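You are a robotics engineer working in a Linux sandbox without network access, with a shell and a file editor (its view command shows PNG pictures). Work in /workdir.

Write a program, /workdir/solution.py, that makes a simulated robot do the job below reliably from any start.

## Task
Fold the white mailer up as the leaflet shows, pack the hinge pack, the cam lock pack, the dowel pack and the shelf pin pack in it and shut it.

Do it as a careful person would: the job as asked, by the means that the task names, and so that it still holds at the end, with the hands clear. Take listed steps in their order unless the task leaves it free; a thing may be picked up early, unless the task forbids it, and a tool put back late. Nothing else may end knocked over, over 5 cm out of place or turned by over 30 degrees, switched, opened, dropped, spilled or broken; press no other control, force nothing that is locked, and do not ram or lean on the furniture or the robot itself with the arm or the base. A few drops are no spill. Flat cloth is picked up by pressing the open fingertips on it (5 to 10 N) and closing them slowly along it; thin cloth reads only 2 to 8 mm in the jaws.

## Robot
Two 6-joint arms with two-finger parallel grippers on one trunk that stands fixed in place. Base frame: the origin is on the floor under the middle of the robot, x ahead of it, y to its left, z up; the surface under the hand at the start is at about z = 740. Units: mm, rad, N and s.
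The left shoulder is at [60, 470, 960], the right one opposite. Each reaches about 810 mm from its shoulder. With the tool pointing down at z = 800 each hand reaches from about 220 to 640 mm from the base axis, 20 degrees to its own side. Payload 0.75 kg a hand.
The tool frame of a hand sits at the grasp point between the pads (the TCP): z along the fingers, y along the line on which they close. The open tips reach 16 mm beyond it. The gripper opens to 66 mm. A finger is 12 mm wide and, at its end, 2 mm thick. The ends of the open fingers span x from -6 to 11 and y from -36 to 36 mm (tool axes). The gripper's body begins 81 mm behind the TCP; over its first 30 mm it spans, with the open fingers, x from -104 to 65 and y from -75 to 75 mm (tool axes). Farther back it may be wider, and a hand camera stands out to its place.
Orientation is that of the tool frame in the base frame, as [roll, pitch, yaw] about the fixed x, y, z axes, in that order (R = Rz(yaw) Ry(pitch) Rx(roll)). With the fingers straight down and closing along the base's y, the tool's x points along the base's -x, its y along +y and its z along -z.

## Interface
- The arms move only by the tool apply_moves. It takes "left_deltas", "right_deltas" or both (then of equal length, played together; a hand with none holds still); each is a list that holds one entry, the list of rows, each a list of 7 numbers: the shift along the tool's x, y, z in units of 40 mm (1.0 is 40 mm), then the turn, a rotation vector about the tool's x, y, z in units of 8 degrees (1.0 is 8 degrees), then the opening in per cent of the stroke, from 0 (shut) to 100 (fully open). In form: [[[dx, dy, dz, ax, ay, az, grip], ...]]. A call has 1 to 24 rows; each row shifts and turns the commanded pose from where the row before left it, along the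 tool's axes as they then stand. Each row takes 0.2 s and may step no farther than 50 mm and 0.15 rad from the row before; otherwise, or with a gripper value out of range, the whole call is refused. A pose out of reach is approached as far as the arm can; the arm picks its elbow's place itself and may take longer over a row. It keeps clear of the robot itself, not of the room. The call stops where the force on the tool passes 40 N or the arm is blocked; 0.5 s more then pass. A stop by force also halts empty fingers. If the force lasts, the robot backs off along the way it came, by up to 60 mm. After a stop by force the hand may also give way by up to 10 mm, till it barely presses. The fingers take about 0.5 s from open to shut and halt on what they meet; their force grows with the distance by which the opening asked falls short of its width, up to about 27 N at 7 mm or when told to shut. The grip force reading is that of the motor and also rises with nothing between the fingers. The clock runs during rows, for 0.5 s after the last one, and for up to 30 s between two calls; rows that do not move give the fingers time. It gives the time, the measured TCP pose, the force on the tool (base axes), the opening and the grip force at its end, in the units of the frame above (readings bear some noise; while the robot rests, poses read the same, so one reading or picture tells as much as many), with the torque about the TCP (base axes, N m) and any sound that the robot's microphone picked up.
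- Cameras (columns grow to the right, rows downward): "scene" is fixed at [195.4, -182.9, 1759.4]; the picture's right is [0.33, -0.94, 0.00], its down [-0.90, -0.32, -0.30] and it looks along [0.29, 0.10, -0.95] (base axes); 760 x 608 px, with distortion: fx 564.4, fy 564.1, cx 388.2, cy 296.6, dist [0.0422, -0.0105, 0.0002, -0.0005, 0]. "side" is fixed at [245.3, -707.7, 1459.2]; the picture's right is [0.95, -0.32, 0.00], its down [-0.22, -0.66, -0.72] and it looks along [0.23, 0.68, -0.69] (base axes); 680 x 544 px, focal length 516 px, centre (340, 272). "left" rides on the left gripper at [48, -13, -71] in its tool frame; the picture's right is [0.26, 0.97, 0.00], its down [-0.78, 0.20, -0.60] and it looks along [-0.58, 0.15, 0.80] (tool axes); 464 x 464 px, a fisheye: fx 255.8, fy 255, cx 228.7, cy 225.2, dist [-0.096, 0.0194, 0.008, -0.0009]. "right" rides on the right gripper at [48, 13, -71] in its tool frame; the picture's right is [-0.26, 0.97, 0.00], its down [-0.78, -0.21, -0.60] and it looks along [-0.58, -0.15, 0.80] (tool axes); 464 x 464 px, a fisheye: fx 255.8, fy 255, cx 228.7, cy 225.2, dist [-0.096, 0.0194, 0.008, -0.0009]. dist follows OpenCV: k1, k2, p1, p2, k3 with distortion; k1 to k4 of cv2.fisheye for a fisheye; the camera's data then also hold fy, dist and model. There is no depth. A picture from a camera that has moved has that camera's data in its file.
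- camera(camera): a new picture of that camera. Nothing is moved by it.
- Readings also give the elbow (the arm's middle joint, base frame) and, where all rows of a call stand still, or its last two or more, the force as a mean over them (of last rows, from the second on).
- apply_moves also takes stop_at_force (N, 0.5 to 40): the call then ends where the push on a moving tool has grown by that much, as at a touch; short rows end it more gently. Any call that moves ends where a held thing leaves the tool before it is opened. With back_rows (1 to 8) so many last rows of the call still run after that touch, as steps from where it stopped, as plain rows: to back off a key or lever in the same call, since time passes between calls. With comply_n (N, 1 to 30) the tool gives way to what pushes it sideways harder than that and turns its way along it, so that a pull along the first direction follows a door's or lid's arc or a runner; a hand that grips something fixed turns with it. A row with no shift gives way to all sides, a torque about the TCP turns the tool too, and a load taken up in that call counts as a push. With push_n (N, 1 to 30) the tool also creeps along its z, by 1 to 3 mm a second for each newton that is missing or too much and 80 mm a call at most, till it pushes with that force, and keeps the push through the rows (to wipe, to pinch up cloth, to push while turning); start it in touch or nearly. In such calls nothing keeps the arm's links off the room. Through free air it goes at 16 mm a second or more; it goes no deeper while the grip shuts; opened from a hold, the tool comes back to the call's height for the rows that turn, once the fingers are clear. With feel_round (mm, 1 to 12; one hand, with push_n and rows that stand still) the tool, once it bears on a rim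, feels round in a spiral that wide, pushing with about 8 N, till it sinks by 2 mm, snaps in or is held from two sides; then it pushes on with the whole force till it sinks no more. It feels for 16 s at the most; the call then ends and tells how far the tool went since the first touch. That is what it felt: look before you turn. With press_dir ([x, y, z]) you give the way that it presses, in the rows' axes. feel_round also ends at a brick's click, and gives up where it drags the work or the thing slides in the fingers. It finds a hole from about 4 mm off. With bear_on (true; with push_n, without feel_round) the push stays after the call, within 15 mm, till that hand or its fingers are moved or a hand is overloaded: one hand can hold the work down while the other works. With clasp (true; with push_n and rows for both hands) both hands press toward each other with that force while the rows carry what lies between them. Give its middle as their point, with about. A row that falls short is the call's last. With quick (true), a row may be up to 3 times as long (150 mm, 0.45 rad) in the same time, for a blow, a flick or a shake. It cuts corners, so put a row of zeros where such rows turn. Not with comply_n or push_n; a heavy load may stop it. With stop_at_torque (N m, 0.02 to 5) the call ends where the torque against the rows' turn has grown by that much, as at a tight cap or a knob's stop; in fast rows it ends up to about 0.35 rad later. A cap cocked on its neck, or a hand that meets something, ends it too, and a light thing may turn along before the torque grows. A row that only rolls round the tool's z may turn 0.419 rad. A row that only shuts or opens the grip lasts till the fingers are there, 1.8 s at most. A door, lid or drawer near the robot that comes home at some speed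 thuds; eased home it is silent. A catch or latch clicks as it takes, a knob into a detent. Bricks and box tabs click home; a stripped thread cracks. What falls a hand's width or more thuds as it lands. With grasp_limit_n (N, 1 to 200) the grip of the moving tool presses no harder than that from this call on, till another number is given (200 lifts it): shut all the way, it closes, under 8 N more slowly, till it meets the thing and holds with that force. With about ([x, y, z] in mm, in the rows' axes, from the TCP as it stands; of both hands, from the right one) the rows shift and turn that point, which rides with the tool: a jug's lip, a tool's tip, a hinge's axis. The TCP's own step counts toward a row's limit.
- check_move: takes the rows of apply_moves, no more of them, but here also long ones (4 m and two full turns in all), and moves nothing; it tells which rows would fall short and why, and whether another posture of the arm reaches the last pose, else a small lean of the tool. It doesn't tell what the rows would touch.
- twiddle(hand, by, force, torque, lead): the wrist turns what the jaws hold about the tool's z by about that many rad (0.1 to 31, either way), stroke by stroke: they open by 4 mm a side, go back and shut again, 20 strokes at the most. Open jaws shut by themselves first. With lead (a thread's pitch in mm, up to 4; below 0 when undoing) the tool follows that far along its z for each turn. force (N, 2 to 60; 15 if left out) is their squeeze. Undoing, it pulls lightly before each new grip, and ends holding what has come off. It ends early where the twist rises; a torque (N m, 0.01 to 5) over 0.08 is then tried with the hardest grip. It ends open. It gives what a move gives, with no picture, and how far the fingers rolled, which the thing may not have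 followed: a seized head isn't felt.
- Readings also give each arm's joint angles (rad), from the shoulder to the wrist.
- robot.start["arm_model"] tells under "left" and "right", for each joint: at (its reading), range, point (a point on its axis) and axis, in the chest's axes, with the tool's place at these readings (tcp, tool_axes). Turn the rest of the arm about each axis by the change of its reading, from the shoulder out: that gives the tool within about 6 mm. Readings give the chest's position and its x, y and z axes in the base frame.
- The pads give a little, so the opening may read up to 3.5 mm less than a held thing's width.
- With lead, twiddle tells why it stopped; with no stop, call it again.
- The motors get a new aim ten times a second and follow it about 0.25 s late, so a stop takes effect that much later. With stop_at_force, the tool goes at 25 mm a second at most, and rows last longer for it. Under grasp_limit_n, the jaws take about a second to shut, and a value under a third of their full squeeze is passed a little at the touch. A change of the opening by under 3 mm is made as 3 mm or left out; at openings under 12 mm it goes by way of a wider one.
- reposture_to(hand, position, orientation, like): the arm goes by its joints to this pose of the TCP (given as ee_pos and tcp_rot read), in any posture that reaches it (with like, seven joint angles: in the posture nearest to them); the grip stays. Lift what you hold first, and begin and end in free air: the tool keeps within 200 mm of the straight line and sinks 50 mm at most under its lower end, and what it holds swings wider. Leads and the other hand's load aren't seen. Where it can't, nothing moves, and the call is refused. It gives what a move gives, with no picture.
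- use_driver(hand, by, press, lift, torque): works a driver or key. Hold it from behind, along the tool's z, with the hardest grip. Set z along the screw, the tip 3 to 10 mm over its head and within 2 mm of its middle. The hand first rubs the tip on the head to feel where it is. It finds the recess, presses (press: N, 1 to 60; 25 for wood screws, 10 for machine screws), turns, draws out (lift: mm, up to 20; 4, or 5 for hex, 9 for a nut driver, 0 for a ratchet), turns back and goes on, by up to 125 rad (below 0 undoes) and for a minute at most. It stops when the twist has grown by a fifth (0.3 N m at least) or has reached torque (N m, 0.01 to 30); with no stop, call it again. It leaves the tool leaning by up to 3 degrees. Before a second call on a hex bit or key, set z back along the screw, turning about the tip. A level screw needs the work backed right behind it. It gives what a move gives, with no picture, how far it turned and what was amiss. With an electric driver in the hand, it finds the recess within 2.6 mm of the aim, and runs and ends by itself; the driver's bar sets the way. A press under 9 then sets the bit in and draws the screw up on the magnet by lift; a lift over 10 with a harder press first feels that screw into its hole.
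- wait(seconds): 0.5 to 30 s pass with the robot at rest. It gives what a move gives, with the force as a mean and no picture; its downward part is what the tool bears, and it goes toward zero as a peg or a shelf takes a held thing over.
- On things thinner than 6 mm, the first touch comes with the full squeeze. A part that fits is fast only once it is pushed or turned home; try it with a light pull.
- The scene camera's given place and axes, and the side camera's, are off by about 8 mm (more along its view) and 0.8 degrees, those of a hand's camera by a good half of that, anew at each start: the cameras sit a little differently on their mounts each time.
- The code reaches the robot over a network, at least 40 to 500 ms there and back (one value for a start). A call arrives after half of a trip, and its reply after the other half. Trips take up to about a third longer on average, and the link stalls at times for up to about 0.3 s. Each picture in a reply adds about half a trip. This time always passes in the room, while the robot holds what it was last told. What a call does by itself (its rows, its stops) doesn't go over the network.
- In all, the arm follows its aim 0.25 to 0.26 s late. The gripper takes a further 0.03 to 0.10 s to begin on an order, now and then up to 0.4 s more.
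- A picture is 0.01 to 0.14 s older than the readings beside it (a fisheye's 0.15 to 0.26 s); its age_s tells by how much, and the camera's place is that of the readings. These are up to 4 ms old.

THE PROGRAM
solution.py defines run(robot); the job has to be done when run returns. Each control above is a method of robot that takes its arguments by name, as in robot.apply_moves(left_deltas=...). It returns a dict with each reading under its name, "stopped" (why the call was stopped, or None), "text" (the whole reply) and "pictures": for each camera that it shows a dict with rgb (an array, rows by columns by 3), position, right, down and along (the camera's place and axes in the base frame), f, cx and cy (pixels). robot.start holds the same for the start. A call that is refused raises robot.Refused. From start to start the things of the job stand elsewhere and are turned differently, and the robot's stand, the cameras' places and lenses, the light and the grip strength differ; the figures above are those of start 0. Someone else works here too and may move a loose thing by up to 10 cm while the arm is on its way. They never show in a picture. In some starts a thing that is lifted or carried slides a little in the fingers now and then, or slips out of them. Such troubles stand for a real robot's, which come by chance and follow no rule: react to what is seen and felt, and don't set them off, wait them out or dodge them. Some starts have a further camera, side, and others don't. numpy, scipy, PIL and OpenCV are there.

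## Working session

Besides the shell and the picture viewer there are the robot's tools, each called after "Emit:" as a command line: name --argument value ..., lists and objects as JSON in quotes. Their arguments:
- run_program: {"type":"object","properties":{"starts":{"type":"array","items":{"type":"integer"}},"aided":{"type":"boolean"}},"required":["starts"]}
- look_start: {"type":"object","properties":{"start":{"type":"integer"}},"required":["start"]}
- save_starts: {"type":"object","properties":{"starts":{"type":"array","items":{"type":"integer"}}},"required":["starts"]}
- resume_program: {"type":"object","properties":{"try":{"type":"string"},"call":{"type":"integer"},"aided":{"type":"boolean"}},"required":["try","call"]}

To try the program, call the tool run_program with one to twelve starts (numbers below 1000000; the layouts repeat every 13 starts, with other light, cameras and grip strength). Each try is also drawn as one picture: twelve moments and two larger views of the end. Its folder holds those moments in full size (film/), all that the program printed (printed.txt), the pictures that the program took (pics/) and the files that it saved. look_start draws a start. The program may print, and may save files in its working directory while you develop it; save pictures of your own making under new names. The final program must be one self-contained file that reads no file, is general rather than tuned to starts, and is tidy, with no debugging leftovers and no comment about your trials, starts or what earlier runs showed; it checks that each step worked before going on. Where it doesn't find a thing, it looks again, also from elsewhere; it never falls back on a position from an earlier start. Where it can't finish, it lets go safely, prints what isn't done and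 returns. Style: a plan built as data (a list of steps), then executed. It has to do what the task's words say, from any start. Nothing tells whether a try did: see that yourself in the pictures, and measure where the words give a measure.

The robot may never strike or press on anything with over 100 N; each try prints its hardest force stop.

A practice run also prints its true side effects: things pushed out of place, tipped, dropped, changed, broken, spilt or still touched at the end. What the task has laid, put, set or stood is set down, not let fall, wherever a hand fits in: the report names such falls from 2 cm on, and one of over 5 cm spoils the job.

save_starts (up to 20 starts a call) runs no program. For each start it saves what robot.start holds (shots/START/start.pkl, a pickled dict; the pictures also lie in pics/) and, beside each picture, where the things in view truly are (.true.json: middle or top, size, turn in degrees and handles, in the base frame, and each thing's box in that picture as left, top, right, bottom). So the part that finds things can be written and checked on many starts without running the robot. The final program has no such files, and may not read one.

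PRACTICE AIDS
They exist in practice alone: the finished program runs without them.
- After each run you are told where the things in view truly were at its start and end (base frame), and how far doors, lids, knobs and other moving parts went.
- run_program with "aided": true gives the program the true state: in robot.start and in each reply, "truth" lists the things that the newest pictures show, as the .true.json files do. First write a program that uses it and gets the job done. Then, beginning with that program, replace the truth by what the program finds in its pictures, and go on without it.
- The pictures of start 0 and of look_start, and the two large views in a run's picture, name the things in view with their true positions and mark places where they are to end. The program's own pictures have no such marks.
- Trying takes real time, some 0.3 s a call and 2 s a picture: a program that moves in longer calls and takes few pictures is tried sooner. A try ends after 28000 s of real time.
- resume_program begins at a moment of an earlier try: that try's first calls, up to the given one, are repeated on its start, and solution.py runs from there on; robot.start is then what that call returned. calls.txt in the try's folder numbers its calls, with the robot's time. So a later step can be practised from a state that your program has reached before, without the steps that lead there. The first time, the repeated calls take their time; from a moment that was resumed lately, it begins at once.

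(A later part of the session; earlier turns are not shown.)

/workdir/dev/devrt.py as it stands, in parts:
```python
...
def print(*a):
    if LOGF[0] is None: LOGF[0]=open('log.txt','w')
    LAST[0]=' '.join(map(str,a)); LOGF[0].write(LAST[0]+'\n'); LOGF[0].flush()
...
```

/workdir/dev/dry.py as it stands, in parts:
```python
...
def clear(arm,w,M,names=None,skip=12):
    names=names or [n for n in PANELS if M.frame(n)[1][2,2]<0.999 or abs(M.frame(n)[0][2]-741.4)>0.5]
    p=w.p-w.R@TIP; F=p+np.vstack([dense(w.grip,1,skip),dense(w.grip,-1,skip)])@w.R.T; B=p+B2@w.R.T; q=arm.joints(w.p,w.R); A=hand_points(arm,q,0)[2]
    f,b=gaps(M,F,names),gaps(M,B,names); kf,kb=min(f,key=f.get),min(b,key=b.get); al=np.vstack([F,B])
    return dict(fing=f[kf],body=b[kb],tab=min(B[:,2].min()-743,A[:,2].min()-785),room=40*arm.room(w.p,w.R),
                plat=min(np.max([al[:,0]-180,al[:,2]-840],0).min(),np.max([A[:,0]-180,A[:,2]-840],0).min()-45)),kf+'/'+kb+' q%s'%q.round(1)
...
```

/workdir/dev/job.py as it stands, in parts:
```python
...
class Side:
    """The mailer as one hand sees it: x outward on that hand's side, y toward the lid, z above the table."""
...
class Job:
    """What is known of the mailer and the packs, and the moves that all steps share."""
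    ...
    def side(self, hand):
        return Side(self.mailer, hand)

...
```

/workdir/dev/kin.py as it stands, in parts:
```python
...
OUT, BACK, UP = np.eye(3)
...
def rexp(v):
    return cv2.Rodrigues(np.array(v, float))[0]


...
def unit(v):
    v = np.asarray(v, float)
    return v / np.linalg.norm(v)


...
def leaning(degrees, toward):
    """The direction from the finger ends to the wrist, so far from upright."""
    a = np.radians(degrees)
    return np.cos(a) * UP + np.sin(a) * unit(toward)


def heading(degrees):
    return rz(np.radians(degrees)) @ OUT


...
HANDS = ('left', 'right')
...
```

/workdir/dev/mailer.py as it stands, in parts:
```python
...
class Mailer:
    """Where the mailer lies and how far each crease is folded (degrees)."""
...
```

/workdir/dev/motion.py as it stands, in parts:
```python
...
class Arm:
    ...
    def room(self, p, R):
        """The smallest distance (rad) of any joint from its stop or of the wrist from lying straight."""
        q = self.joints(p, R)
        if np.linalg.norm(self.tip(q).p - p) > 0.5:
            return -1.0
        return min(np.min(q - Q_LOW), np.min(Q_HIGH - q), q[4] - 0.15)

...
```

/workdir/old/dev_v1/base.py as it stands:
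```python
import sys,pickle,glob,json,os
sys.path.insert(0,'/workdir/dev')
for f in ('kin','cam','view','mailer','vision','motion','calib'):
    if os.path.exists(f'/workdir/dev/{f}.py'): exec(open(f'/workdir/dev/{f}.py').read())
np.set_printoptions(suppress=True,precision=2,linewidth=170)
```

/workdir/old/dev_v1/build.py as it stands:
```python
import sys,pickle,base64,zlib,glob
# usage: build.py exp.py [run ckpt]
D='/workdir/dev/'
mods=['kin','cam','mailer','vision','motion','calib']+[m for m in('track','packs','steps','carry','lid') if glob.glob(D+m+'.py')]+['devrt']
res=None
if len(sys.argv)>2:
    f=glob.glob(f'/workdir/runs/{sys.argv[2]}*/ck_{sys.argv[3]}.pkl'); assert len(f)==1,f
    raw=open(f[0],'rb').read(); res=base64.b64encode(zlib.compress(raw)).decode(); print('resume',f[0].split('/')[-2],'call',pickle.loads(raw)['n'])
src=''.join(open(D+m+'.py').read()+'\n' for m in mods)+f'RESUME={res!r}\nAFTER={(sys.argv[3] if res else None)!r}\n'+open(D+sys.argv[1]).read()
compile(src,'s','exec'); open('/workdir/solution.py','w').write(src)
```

```bash
cd /workdir; grep -n "@16" runs/066_start6/log.txt; awk '/^@16/{f=1} f&&n<17{print;n++}' runs/066_start6/log.txt | sed 's/  */ /g; s/\[ /[/g; s/ \(front\|back\|l[ito]\|r[ito]\|[lr][bf]e\)=[0-9]*//g' | cut -c1-150; grep -A3 '"hinge pack"' shots/4/pics/*scene.true.json | head -8
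```

```text
222:@16 fold the right wing: call 391, 1198 s, attempts 1
@16 fold the right wing: call 391, 1198 s, attempts 1
392 over the flap | r [-30 49 195] e[-2 2 1] F[-10 8 1] o42 M[366 7 741] -89 t0 lw=96 lid=4 rw=95 flap=52
393 steer the flap in | r [-29 34 179] e[-1 4 3] F[-10 8 2] o42 M[366 7 741] -89 t0 lw=96 lid=10 rw=95 flap=62
394 steer the flap in | r [-29 15 164] e[-1 1 0] F[-7 6 4] o42 M[366 7 741] -89 t0 lw=96 lid=17 rw=95 flap=76
395 steer the flap in | r [-29 -4 145] e[-1 -4 -3] F[-6 4 4] o42 M[366 7 741] -89 t0 lw=96 lid=30 rw=95 flap=84
396 steer the flap in | r [-29 -14 131] e[-1 -4 -1] F[-5 3 4] o42 M[366 7 741] -89 t0 lw=96 lid=38 rw=95 flap=89
397 steer the flap in | r [-26 -12 113] e[2 3 -2] F[-3 0 4] o42 M[385 5 741] -88 t0 lw=96 lid=52 rw=95 flap=76
398 steer the flap in | r [-21 -6 102] e[7 11 -3] F[-6 3 4] o43 M[397 2 741] -88 t0 lw=96 lid=59 rw=95 flap=70
399 steer the flap in | r [-21 -10 94] e[7 8 -3] F[-5 4 2] o43 M[397 2 741] -88 t0 lw=96 lid=64 rw=95 flap=67
400 steer the flap in | r [-24 -16 89] e[4 5 -1] F[-6 6 0] o42 M[397 3 741] -88 t0 lw=96 lid=68 rw=95 flap=60
401 steer the flap in | r [-27 -21 84] e[1 3 0] F[-7 5 -0] o42 M[397 3 741] -88 t0 lw=95 lid=72 rw=95 flap=55
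402 steer the flap in | r [-28 -31 77] e[-0 -3 -2] F[-6 5 -2] o42 M[396 3 741] -88 t0 lw=95 lid=76 rw=95 flap=52
403 bring the lid down | r [-26 -38 72] e[2 -4 -4] F[6 -1 2] o55 M[396 3 741] -88 t0 lw=95 lid=78 rw=95 flap=51
404 bring the lid down | r [-28 -45 69] e[0 -4 -6] F[5 -2 2] o66 M[398 3 741] -88 t0 lw=95 lid=80 rw=95 flap=51
405 bring the lid down | r [-27 -47 69] e[1 -3 -4] F[5 -3 2] o66 M[398 3 741] -88 t0 lw=95 lid=82 rw=95 flap=51
406 bring the lid down | r [-27 -47 68] e[1 -2 -2] F[5 -5 2] o66 M[398 3 741] -88 t0 lw=95 lid=84 rw=95 flap=51
407 off the lid | r [249 -27 151] e[-1 3 1] F[-2 4 -0] o66 M[398 3 741] -88 t0 lw=95 rw=95
{"time_s": 0.0, "things": [{"name": "white mailer", "centre": [330.0, 42.0, 741.0], "size": [196.0, 113.0, 3.0], "yaw": -86.0, "tilt": 0, "foot_top_z": [740.0, 743.0], "box": [312, 321, 437, 408]}, {"name": "hinge pack", "centre": [310.0, 368.0, 751.0], "size": [76.0, 45.0, 22.0], "yaw": -146.0, "tilt": 0, "foot_top_z": [740.0, 762.0], "box": [162, 300, 204, 354]}, {"name": "white mailer inside", "top": [334.0, 42.0, 743.0], "size": [152.0, 86.0], "yaw": -86.0}, {"name": "cam lock pack", "centre": [442.0, 282.0, 749.0], "size": [64.0, 40.0, 18.0], "yaw": 2.0, "tilt": 0, "foot_top_z": [740.0, 758.0], "box": [240, 245, 274, 288]}, {"name": "dowel pack", "centre": [369.0, -250.0, 749.0], "size": [68.0, 38.0, 18.0], "yaw": 126.0, "tilt": 0, "foot_top_z": [740.0, 758.0], "box": [543, 366, 587, 398]}, {"name": "shelf pin pack", "centre": [506.0, -282.0, 748.0], "size": [55.0, 36.0, 17.0], "yaw": -17.0, "tilt": 0, "foot_top_z": [740.0, 757.0], "box": [578, 291, 615, 331]}, {"name": "white mailer right front ear", "centre": [254.0, -83.0, 741.0], "handles": [[259.0, -102.0, 741.0]], "moves": "turns", "axis": [-1.0, -0.07, 0.0], "pivot": [250.0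, -58.0, 741.0], "now": -0.0, "shut_open": [90.0, 0.0], "box": [425, 412, 462, 447]}, {"name": "white mailer right outer wall", "centre": [339.0, -86.0, 741.0], "moves": "turns", "axis": [-1.0, -0.07, 0.0], "pivot": [337.0, -56.0, 741.0], "now": -0.0, "shut_open": [90.0, 0.0], "box": [434, 387, 471, 418]}, {"name": "white mailer right wall top", "centre": [341.0, -118.0, 741.0], "moves": "turns", "axis": [-1.0, -0.07, 0.0], "pivot": [341.0, -115.0, 741.0], "now": 0.0, "shut_open": [90.0, 0.0], "box": [471, 407, 475, 416]}, {"name": "white mailer right inner wall", "centre": [343.0, -151.0, 741.0], "handles": [[345.0, -172.0, 741.0]], "moves": "turns", "axis": [-1.0, -0.07, 0.0], "pivot": [341.0, -122.0, 741.0], "now": 0.0, "shut_open": [90.0, 0.0], "box": [474, 358, 519, 420]}, {"name": "white mailer front wall", "centre": [245.0, 36.0, 741.0], "moves": "turns", "axis": [-0.07, 1.0, 0.0], "pivot": [274.0, 38.0, 741.0], "now": 0.0, "shut_open": [90.0, 0.0], "box": [306, 388, 430, 446]}, {"name": "white mailer right back ear", "centre": [423.0, -72.0, 741.0], "handles": [[420.0, -91.0, 741.0]], "moves": "turns", "axis": [-1.0, -0.07, 0.0], "pivot": [423.0, -47.0, 741.0], "now": 0.0, "shut_open": [90.0, 0.0], "box": [446, 311, 478, 326]}, {"name": "white mailer back wall", "centre": [416.0, 48.0, 741.0], "moves": "turns", "axis": [0.07, -1.0, 0.0], "pivot": [387.0, 46.0, 741.0], "now": -0.0, "shut_open": [90.0, 0.0], "box": [329, 288, 448, 334]}, {"name": "white mailer left back ear", "centre": [406.0, 168.0, 741.0], "handles": [[401.0, 187.0, 741.0]], "moves": "turns", "axis": [1.0, 0.07, 0.0], "pivot": [410.0, 143.0, 741.0], "now": 0.0, "shut_open": [90.0, 0.0], "box": [298, 288, 335, 320]}, {"name": "white mailer left lid wing", "centre": [494.0, 162.0, 741.0], "handles":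 [[504.0, 183.0, 741.0]], "moves": "turns", "axis": [1.0, 0.07, 0.0], "pivot": [493.0, 141.0, 741.0], "now": 0.0, "shut_open": [90.0, 0.0], "box": [317, 233, 353, 288]}, {"name": "white mailer left inner wall", "centre": [317.0, 235.0, 741.0], "handles": [[316.0, 256.0, 741.0]], "moves": "turns", "axis": [1.0, 0.07, 0.0], "pivot": [319.0, 206.0, 741.0], "now": 0.0, "shut_open": [90.0, 0.0], "box": [239, 311, 288, 379]}]}
```

```bash
cd /workdir; cat > tmp/f1.py <<'E'
exec(open('/workdir/dev/dry.py').read())
job=Job(None); F={'front':90,'back':90,'lid':3,'flap':52,**{h+k:v for h in HANDS for k,v in ((' outer',90),(' top',90),(' inner',90),(' wing',95),(' front ear',90),(' back ear',90))}}
res=[]
for lean in (35,45,55,65):
  for hd in (30,40,50,60):
    for roll in range(0,360,30):
        worst=99; txt=''
        for pose in ((370,0,-90),(385,-12,-96),(385,-12,-84)):
            M=Mailer(pose[0],pose[1],np.radians(pose[2]),F); side=Side(M,'left'); w=leaning(lean,heading(hd))
            cam=rexp(w*np.radians(roll))@unit(np.cross(w,UP))
            way=side.way((28,58,42),w,cam,press=-BACK); arm=job.body.arms['left']
            if arm.room(way.p,way.R)<0.1: worst=-1; break
            d,s=clear(arm,way,M,['back','lid','left outer','left top','left wing'],skip=12)
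            sc=min(d['body']-8,d['tab']-8,d['room'],d['fing']*5)
            if sc<worst: worst=sc; txt=str({k:round(v) for k,v in d.items()})+s
        res.append((worst,lean,hd,roll,cam.round(2),txt))
for r in sorted(res,key=lambda r:-r[0])[:10]: print(r)
E
time python3 tmp/f1.py
```

```text
(-1, 35, 30, 0, array([ 0.5 , -0.87,  0.  ]), "{'fing': -1, 'body': -1, 'tab': 74, 'room': 11, 'plat': 149}lid/lid q[ 0.7  1.   1.   0.7  1.1 -0.2]")
(-1, 35, 30, 30, array([ 0.79, -0.55, -0.29]), "{'fing': -1, 'body': -1, 'tab': 70, 'room': 11, 'plat': 148}lid/lid q[ 0.7  1.   1.1  0.7  1.1 -0.7]")
(-1, 35, 30, 60, array([ 0.86, -0.08, -0.5 ]), "{'fing': -1, 'body': -1, 'tab': 62, 'room': 11, 'plat': 149}lid/left wing q[ 0.7  0.9  1.1  0.7  1.1 -1.2]")
(-1, 35, 30, 180, array([-0.5 ,  0.87, -0.  ]), '')
(-1, 35, 30, 270, array([-0.71, -0.41,  0.57]), "{'fing': -1, 'body': -1, 'tab': 58, 'room': 11, 'plat': 147}lid/lid q[0.7 0.9 1.1 0.7 1.1 1.4]")
(-1, 35, 30, 300, array([-0.36, -0.79,  0.5 ]), "{'fing': -1, 'body': -1, 'tab': 60, 'room': 11, 'plat': 149}back/lid q[0.7 1.  1.1 0.7 1.1 0.9]")
(-1, 35, 30, 330, array([ 0.08, -0.95,  0.29]), "{'fing': 0, 'body': -1, 'tab': 71, 'room': 11, 'plat': 149}back/lid q[0.7 1.  1.1 0.7 1.1 0.4]")
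(-1, 35, 40, 0, array([ 0.64, -0.77,  0.  ]), "{'fing': 0, 'body': -1, 'tab': 74, 'room': 7, 'plat': 144}back/lid q[ 0.7  1.   0.9  0.6  1.3 -0.2]")
(-1, 35, 40, 30, array([ 0.87, -0.4 , -0.29]), "{'fing': -1, 'body': -1, 'tab': 70, 'room': 7, 'plat': 146}lid/lid q[ 0.7  1.   0.9  0.6  1.3 -0.8]")
(-1, 35, 40, 60, array([ 0.86,  0.07, -0.5 ]), "{'fing': -1, 'body': -1, 'tab': 62, 'room': 8, 'plat': 149}lid/left wing q[ 0.7  1.   0.9  0.6  1.3 -1.3]")
real	0m0.825s
user	0m0.933s
sys	0m0.048s
```

```bash
cd /workdir; ls; ls dev; wc -l dev/*.py; cat dev/build.py
```

```text
dev
old
pics
runs
shots
solution.py
start0
tmp
base.py
build.py
calib.py
cam.py
carry.py
devrt.py
dry.py
e1.py
head.py
job.py
kin.py
lid.py
mailer.py
motion.py
packs.py
plan.py
pr.py
show.py
steps.py
track.py
view.py
vision.py
whole.py
    21 dev/base.py
    12 dev/build.py
   112 dev/calib.py
    60 dev/cam.py
   171 dev/carry.py
   100 dev/devrt.py
   102 dev/dry.py
     1 dev/e1.py
    24 dev/head.py
   143 dev/job.py
   127 dev/kin.py
    78 dev/lid.py
    92 dev/mailer.py
   181 dev/motion.py
    62 dev/packs.py
    87 dev/plan.py
    13 dev/pr.py
    11 dev/show.py
   308 dev/steps.py
   185 dev/track.py
    11 dev/view.py
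   115 dev/vision.py
     1 dev/whole.py
  2017 total
import sys,pickle,base64,zlib,glob
# usage: build.py final | build.py exp.py [run step]
D='/workdir/dev/'
mods='head kin cam mailer vision track packs motion calib job steps carry lid plan'.split()
src=''.join(open(D+m+'.py').read().strip('\n')+'\n\n\n' for m in mods).rstrip('\n')+'\n'
if sys.argv[1]!='final':
    res=None
    if len(sys.argv)>2:
        f=glob.glob(f'/workdir/runs/{sys.argv[2]}*/ck_{sys.argv[3]}.pkl'); assert len(f)==1,f
        raw=open(f[0],'rb').read(); res=base64.b64encode(raw).decode(); print('resume',f[0].split('/')[-2],'call',pickle.loads(zlib.decompress(raw))['n'])
    src+=open(D+'devrt.py').read()+f'RESUME={res!r}\n'+open(D+sys.argv[1]).read()
compile(src,'s','exec'); open('/workdir/solution.py','w').write(src); print(len(src.splitlines()),'lines')
```

```bash
cd /workdir/dev; cat head.py kin.py cam.py mailer.py
```

```text
"""Folds a roll-end mailer from its flat blank, packs four packs in it and shuts it.

The arms and cameras are first calibrated on the blank. Then the steps of PLAN are carried out one by one; after each
a jointed model of the mailer is fitted to new pictures, and the step is tried again if its folds are not as they
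should be. Lengths are in mm, forces in N, folds in degrees.
"""
import re
from collections import namedtuple
from contextlib import suppress

import cv2
import numpy as np
from scipy.optimize import least_squares
from scipy.spatial.distance import cdist
from scipy.spatial.transform import Rotation as Rot


class Unfinished(Exception):
    """The job cannot go on."""


class Mishap(Exception):
    """A step went wrong and has to be tried again."""

# ---------------------------------------------------------------- geometry
OUT, BACK, UP = np.eye(3)
DOWN = np.diag([-1.0, 1.0, -1.0])


def rz(a):
    c, s = np.cos(a), np.sin(a)
    return np.array([[c, -s, 0], [s, c, 0], [0, 0, 1.0]])


def ry(a):
    c, s = np.cos(a), np.sin(a)
    return np.array([[c, 0, s], [0, 1.0, 0], [-s, 0, c]])


def rx(a):
    c, s = np.cos(a), np.sin(a)
    return np.array([[1.0, 0, 0], [0, c, -s], [0, s, c]])


def rexp(v):
    return cv2.Rodrigues(np.array(v, float))[0]


def rlog(R):
    return Rot.from_matrix(R).as_rotvec()


def unit(v):
    v = np.asarray(v, float)
    return v / np.linalg.norm(v)


def nudged(pose, x):
    """A pose, shifted by the first three numbers and turned by the next three."""
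    return pose[0] + x[:3], rexp(x[3:6]) @ pose[1]


def pose_gap(a, b):
    return np.r_[a[0] - b[0], rlog(a[1] @ b[1].T)]


def aimed(toward, camera_side):
    """Tool axes with the fingers along one direction and the hand camera (tool x) toward another."""
    z = unit(toward)
    x = unit(np.asarray(camera_side, float) - z * np.dot(camera_side, z))
    return np.column_stack([x, np.cross(z, x), z])


def leaning(degrees, toward):
    """The direction from the finger ends to the wrist, so far from upright."""
    a = np.radians(degrees)
    return np.cos(a) * UP + np.sin(a) * unit(toward)


def heading(degrees):
    return rz(np.radians(degrees)) @ OUT


# ---------------------------------------------------------------- the arms' joints
HANDS = ('left', 'right')
OTHER = {'left': 'right', 'right': 'left'}
SIDE = {'left': -1.0, 'right': 1.0}
UPPER_ARM = np.array([59.6, 0.0, 300.0])
FOREARM, HAND = 300.0, 199.8
Q_LOW = np.array([-3.054, -1.815, 0.035, -3.054, -1.832, -3.054])
Q_HIGH = np.array([3.054, 1.221, 3.106, 3.054, 2.199, 3.054])


def shoulder(hand):
    return np.array([60.0, -470.0 * SIDE[hand], 960.0])


def chain(hand, q):
    """Points on the six joint axes, the axes, and the tool's pose."""
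    s = SIDE[hand]
    R1 = rz(s * q[0])
    R2 = R1 @ ry(q[1])
    R3 = R2 @ ry(q[2])
    R4 = R3 @ rz(s * q[3])
    R5 = R4 @ ry(q[4])
    R6 = R5 @ rz(s * q[5])
    S = shoulder(hand)
    E = S + R2 @ UPPER_ARM
    W = E + R3[:, 2] * FOREARM
    points = np.array([S, S, E, W, W, W])
    axes = np.array([s * R1[:, 2], R1[:, 1], R1[:, 1], s * R3[:, 2], R4[:, 1], s * R5[:, 2]])
    return points, axes, W + R6[:, 2] * HAND, R6


def fk(hand, q):
    return chain(hand, q)[2:]


def weight_torques(hand, q):
    """About how hard the arm's own weight loads each joint (N m)."""
    points, axes, p, R = chain(hand, q)
    S, E, W = points[[0, 2, 3]]
    torques = np.zeros(6)
    for mass, middle, joints in ((0.8, S + 0.7 * (E - S), 2), (0.75, E + 0.55 * (W - E), 4), (1.0, p + R @ [-12, 0, -110], 6)):
        torques[:joints] += np.sum(axes * np.cross(middle - points, [0, 0, -0.00981 * mass]), 1)[:joints]
    return torques


def ik(hand, p, R):
    """Elbow-up, wrist-down joint angles for a tool pose (the nearest ones if it is out of reach)."""
    s = SIDE[hand]
    w = np.asarray(p, float) - R[:, 2] * HAND - shoulder(hand)
    azimuth = np.arctan2(w[1], w[0])
    r, d = np.hypot(w[0], w[1]), np.linalg.norm(w)
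    a, bend = np.linalg.norm(UPPER_ARM), np.arctan2(UPPER_ARM[0], UPPER_ARM[2])
    elbow = np.arccos(np.clip((d * d - a * a - FOREARM ** 2) / (2 * a * FOREARM), -1, 1))
    lift = np.arctan2(r, w[2]) - np.arctan2(FOREARM * np.sin(elbow), a + FOREARM * np.cos(elbow)) - bend
    elbow += bend
    M = (rz(azimuth) @ ry(lift + elbow)).T @ R
    return np.array([s * azimuth, lift, elbow, s * np.arctan2(M[1, 2], M[0, 2]),
                     np.arccos(np.clip(M[2, 2], -1, 1)), s * np.arctan2(M[2, 1], -M[2, 0])])


def joints_of(reply, hand):
    return np.delete(np.array(reply[hand + '_joint angles'], float), 2)


def pose_of(reply, hand):
    return (np.array(reply[hand + '_ee_pos'], float),
            Rot.from_euler('xyz', reply[hand + '_tcp_rot']).as_matrix())

# ---------------------------------------------------------------- cameras
class View:
    """A picture with the pose and lens of its camera. clear is 0 where the camera only ever sees its own hand."""

    def __init__(self, picture, pose=None, clear=None):
        self.rgb = picture['rgb']
        self.clear = np.ones(self.rgb.shape[:2], np.float32) if clear is None else clear
        self.focal = np.array([picture['f'], picture.get('fy', picture['f'])], float)
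        self.centre = np.array([picture['cx'], picture['cy']], float)
        self.fisheye = picture.get('model') == 'fisheye'
        self.dist = np.array(picture.get('dist', np.zeros(5)), float)
        if pose is None:
            u, _, vt = np.linalg.svd(np.column_stack([picture['right'], picture['down'], picture['along']]))
            pose = np.array(picture['position'], float), u @ vt
        self.p, self.R = pose

    def project(self, points, pose=None):
        p, R = pose or (self.p, self.R)
        c = (np.asarray(points, float) - p) @ R
        k = self.dist
        if self.fisheye:
            r = np.maximum(np.hypot(c[..., 0], c[..., 1]), 1e-9)
            t = np.minimum(np.arctan2(r, c[..., 2]), 1.6)
            t2 = t * t
            xy = c[..., :2] * (t * (1 + t2 * (k[0] + t2 * (k[1] + t2 * (k[2] + t2 * k[3])))) / r)[..., None]
        else:
            x, y = c[..., 0] / c[..., 2], c[..., 1] / c[..., 2]
            r2 = x * x + y * y
            g = 1 + r2 * (k[0] + r2 * (k[1] + r2 * k[4]))
            xy = np.stack([x * g + 2 * k[2] * x * y + k[3] * (r2 + 2 * x * x),
                           y * g + k[2] * (r2 + 2 * y * y) + 2 * k[3] * x * y], -1)
        return xy * self.focal + self.centre

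    def rays(self, pixels):
        xy = ((np.asarray(pixels, float) - self.centre) / self.focal).reshape(-1, 1, 2)
        if self.fisheye:
            xy = cv2.fisheye.undistortPoints(xy, np.eye(3), self.dist)
        else:
            xy = cv2.undistortPoints(xy, np.eye(3), self.dist)
        d = np.column_stack([xy.reshape(-1, 2), np.ones(len(xy))]) @ self.R.T
        return d / np.linalg.norm(d, axis=1, keepdims=True)

    def on_plane(self, pixels, z):
        d = self.rays(pixels)
        return self.p + d * ((z - self.p[2]) / d[:, 2:])


def pixels_at(image, uv):
    flat = uv.reshape(-1, uv.shape[-2], 2).astype(np.float32)
    if not flat.size:
        return np.zeros(uv.shape[:-1] + image.shape[2:])
    return cv2.remap(image, flat[..., 0], flat[..., 1], cv2.INTER_LINEAR).reshape(uv.shape[:-1] + image.shape[2:])


def clear_of_hand(views):
    """What is dark in all of a hand camera's pictures is the hand itself."""
    light = np.max([cv2.blur(view.rgb.max(2), (3, 3)) / np.percentile(view.rgb.max(2), 70) for view in views], 0)
    hand = cv2.morphologyEx((light < 0.45).astype(np.uint8), cv2.MORPH_CLOSE, np.ones((9, 9), np.uint8))
    return 1 - cv2.dilate(hand, np.ones((11, 11), np.uint8)).astype(np.float32)

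# ---------------------------------------------------------------- the mailer
# Blank coordinates: origin in the middle of the bottom, x to the right, y toward the lid, z up
# from the card's middle plane. Only the right half is listed; the left one is its mirror image.

TABLE = 740.0
CARD = 2.8
HALF_OUTLINE = np.array([
    (0, -104.5), (5.5, -106), (9.3, -110), (10.5, -115), (95, -115), (95, -113.5), (122, -111),
    (147, -97.5), (147, -62), (144, -59.5), (147, -57.5), (157.5, -57.5), (157.5, -54), (221, -50.5),
    (221, 50.5), (157.5, 54), (157.5, 57.5), (147, 57.5), (144, 59.5), (147, 62), (147, 97.5),
    (122, 111), (97, 113.5), (97, 119), (108, 125), (122, 141), (137, 166), (137, 201), (88, 218.5),
    (88, 225), (82.5, 225), (82.5, 255), (80, 266), (71, 274.5), (60, 277), (0, 277)], float)
SLOTS = [np.array([(88.7, y - 11.7), (88.7, y + 11.7), (93.3, y + 11.7), (93.3, y - 11.7), (88.7, y - 11.7)])
         for y in (-30, 30)]


def mirrored(half):
    return list(half) + [(-x, y) for x, y in half[::-1]]


def make_panels():
    """name: (parent, point on the crease, direction away from the crease, corners)."""
    panels = {
        'bottom': (None, (0, 0), (0, 1), mirrored([(98.2, -56.6), (98.2, 56.6)])),
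        'front': ('bottom', (0, -56.6), (0, -1), mirrored([(95, -115), (95, -56.6)])),
        'back': ('bottom', (0, 56.6), (0, 1), mirrored([(95, 56.6), (95, 115.3)])),
        'lid': ('back', (0, 115.3), (0, 1), mirrored([(87.5, 115.3), (87.5, 225.5)])),
        'flap': ('lid', (0, 225.5), (0, 1), mirrored([(82.5, 225.5), (82.5, 255), (80, 266), (71, 274.5), (60, 277)])),
    }
    for side, s in (('left', -1), ('right', 1)):
        for name, parent, x, corners in (
                ('front ear', 'front', 95, [(95, -113.5), (122, -111), (147, -97.5), (147, -62), (144, -59.5), (95, -58.5)]),
                ('back ear', 'back', 95, [(95, 58.5), (144, 59.5), (147, 62), (147, 97.5), (122, 111), (95, 113.5)]),
                ('outer', 'bottom', 98.2, [(98.2, -57.5), (157.5, -57.5), (157.5, 57.5), (98.2, 57.5)]),
                ('top', side + ' outer', 157.5, [(157.5, -54), (164.4, -53.6), (164.4, 53.6), (157.5, 54)]),
                ('inner', side + ' top', 164.4, [(164.4, -53.6), (221, -50.5), (221, 50.5), (164.4, 53.6)]),
                ('wing', 'lid', 87.5, [(87.5, 117), (97, 119), (108, 125), (122, 141), (137, 166), (137, 201), (87.5, 218.5)])):
            panels[side + ' ' + name] = (parent, (s * x, 0), (s, 0), [(s * u, v) for u, v in corners[::s]])
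    return panels


PANELS = make_panels()


class Mailer:
    """Where the mailer lies and how far each crease is folded (degrees)."""

    def __init__(self, x, y, yaw, folds=None):
        self.x, self.y, self.yaw = x, y, yaw
        self.folds = {**dict.fromkeys(PANELS, 0.0), **(folds or {})}

    def folded(self, folds):
        return Mailer(self.x, self.y, self.yaw, {**self.folds, **folds})

    def lies_at(self, other, mm, degrees):
        return np.hypot(self.x - other.x, self.y - other.y) <= mm and abs(self.yaw - other.yaw) <= np.radians(degrees)

    def frames(self):
        """For each panel, the shift and turn that take blank coordinates on it to the room."""
        frames = {'bottom': (np.array([self.x, self.y, TABLE + CARD / 2]), rz(self.yaw))}
        for panel, (parent, (u, v), (du, dv), _) in list(PANELS.items())[1:]:
            p, R = frames[parent]
            turn, crease = rexp(np.radians(self.folds[panel]) * np.array([dv, -du, 0.0])), np.array([u, v, 0.0])
            frames[panel] = p + R @ (crease - turn @ crease), R @ turn
        return frames

    def frame(self, panel='bottom'):
        return self.frames()[panel]

    def at(self, point, panel='bottom'):
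        p, R = self.frame(panel)
        return p + np.asarray(point, float) @ R.T

    def along(self, direction, panel='bottom'):
        return np.asarray(direction, float) @ self.frame(panel)[1].T


def outline_samples(step=5.0):
    """Points along the flat blank's cut edges, with their outward normals."""
    points, normals = [], []
    for line in [HALF_OUTLINE] + SLOTS:
        for a, b in zip(line[:-1], line[1:]):
            length = np.linalg.norm(b - a)
            if length < 5:
                continue
            t = (b - a) / length
            for u in np.linspace(0, length, max(1, int((length - 3) / step)) + 2)[1:-1]:
                for s in (1, -1):
                    points.append([s * (a[0] + t[0] * u), a[1] + t[1] * u, CARD / 2])
                    normals.append([s * t[1], -t[0], 0])
    return np.array(points), np.array(normals)
```

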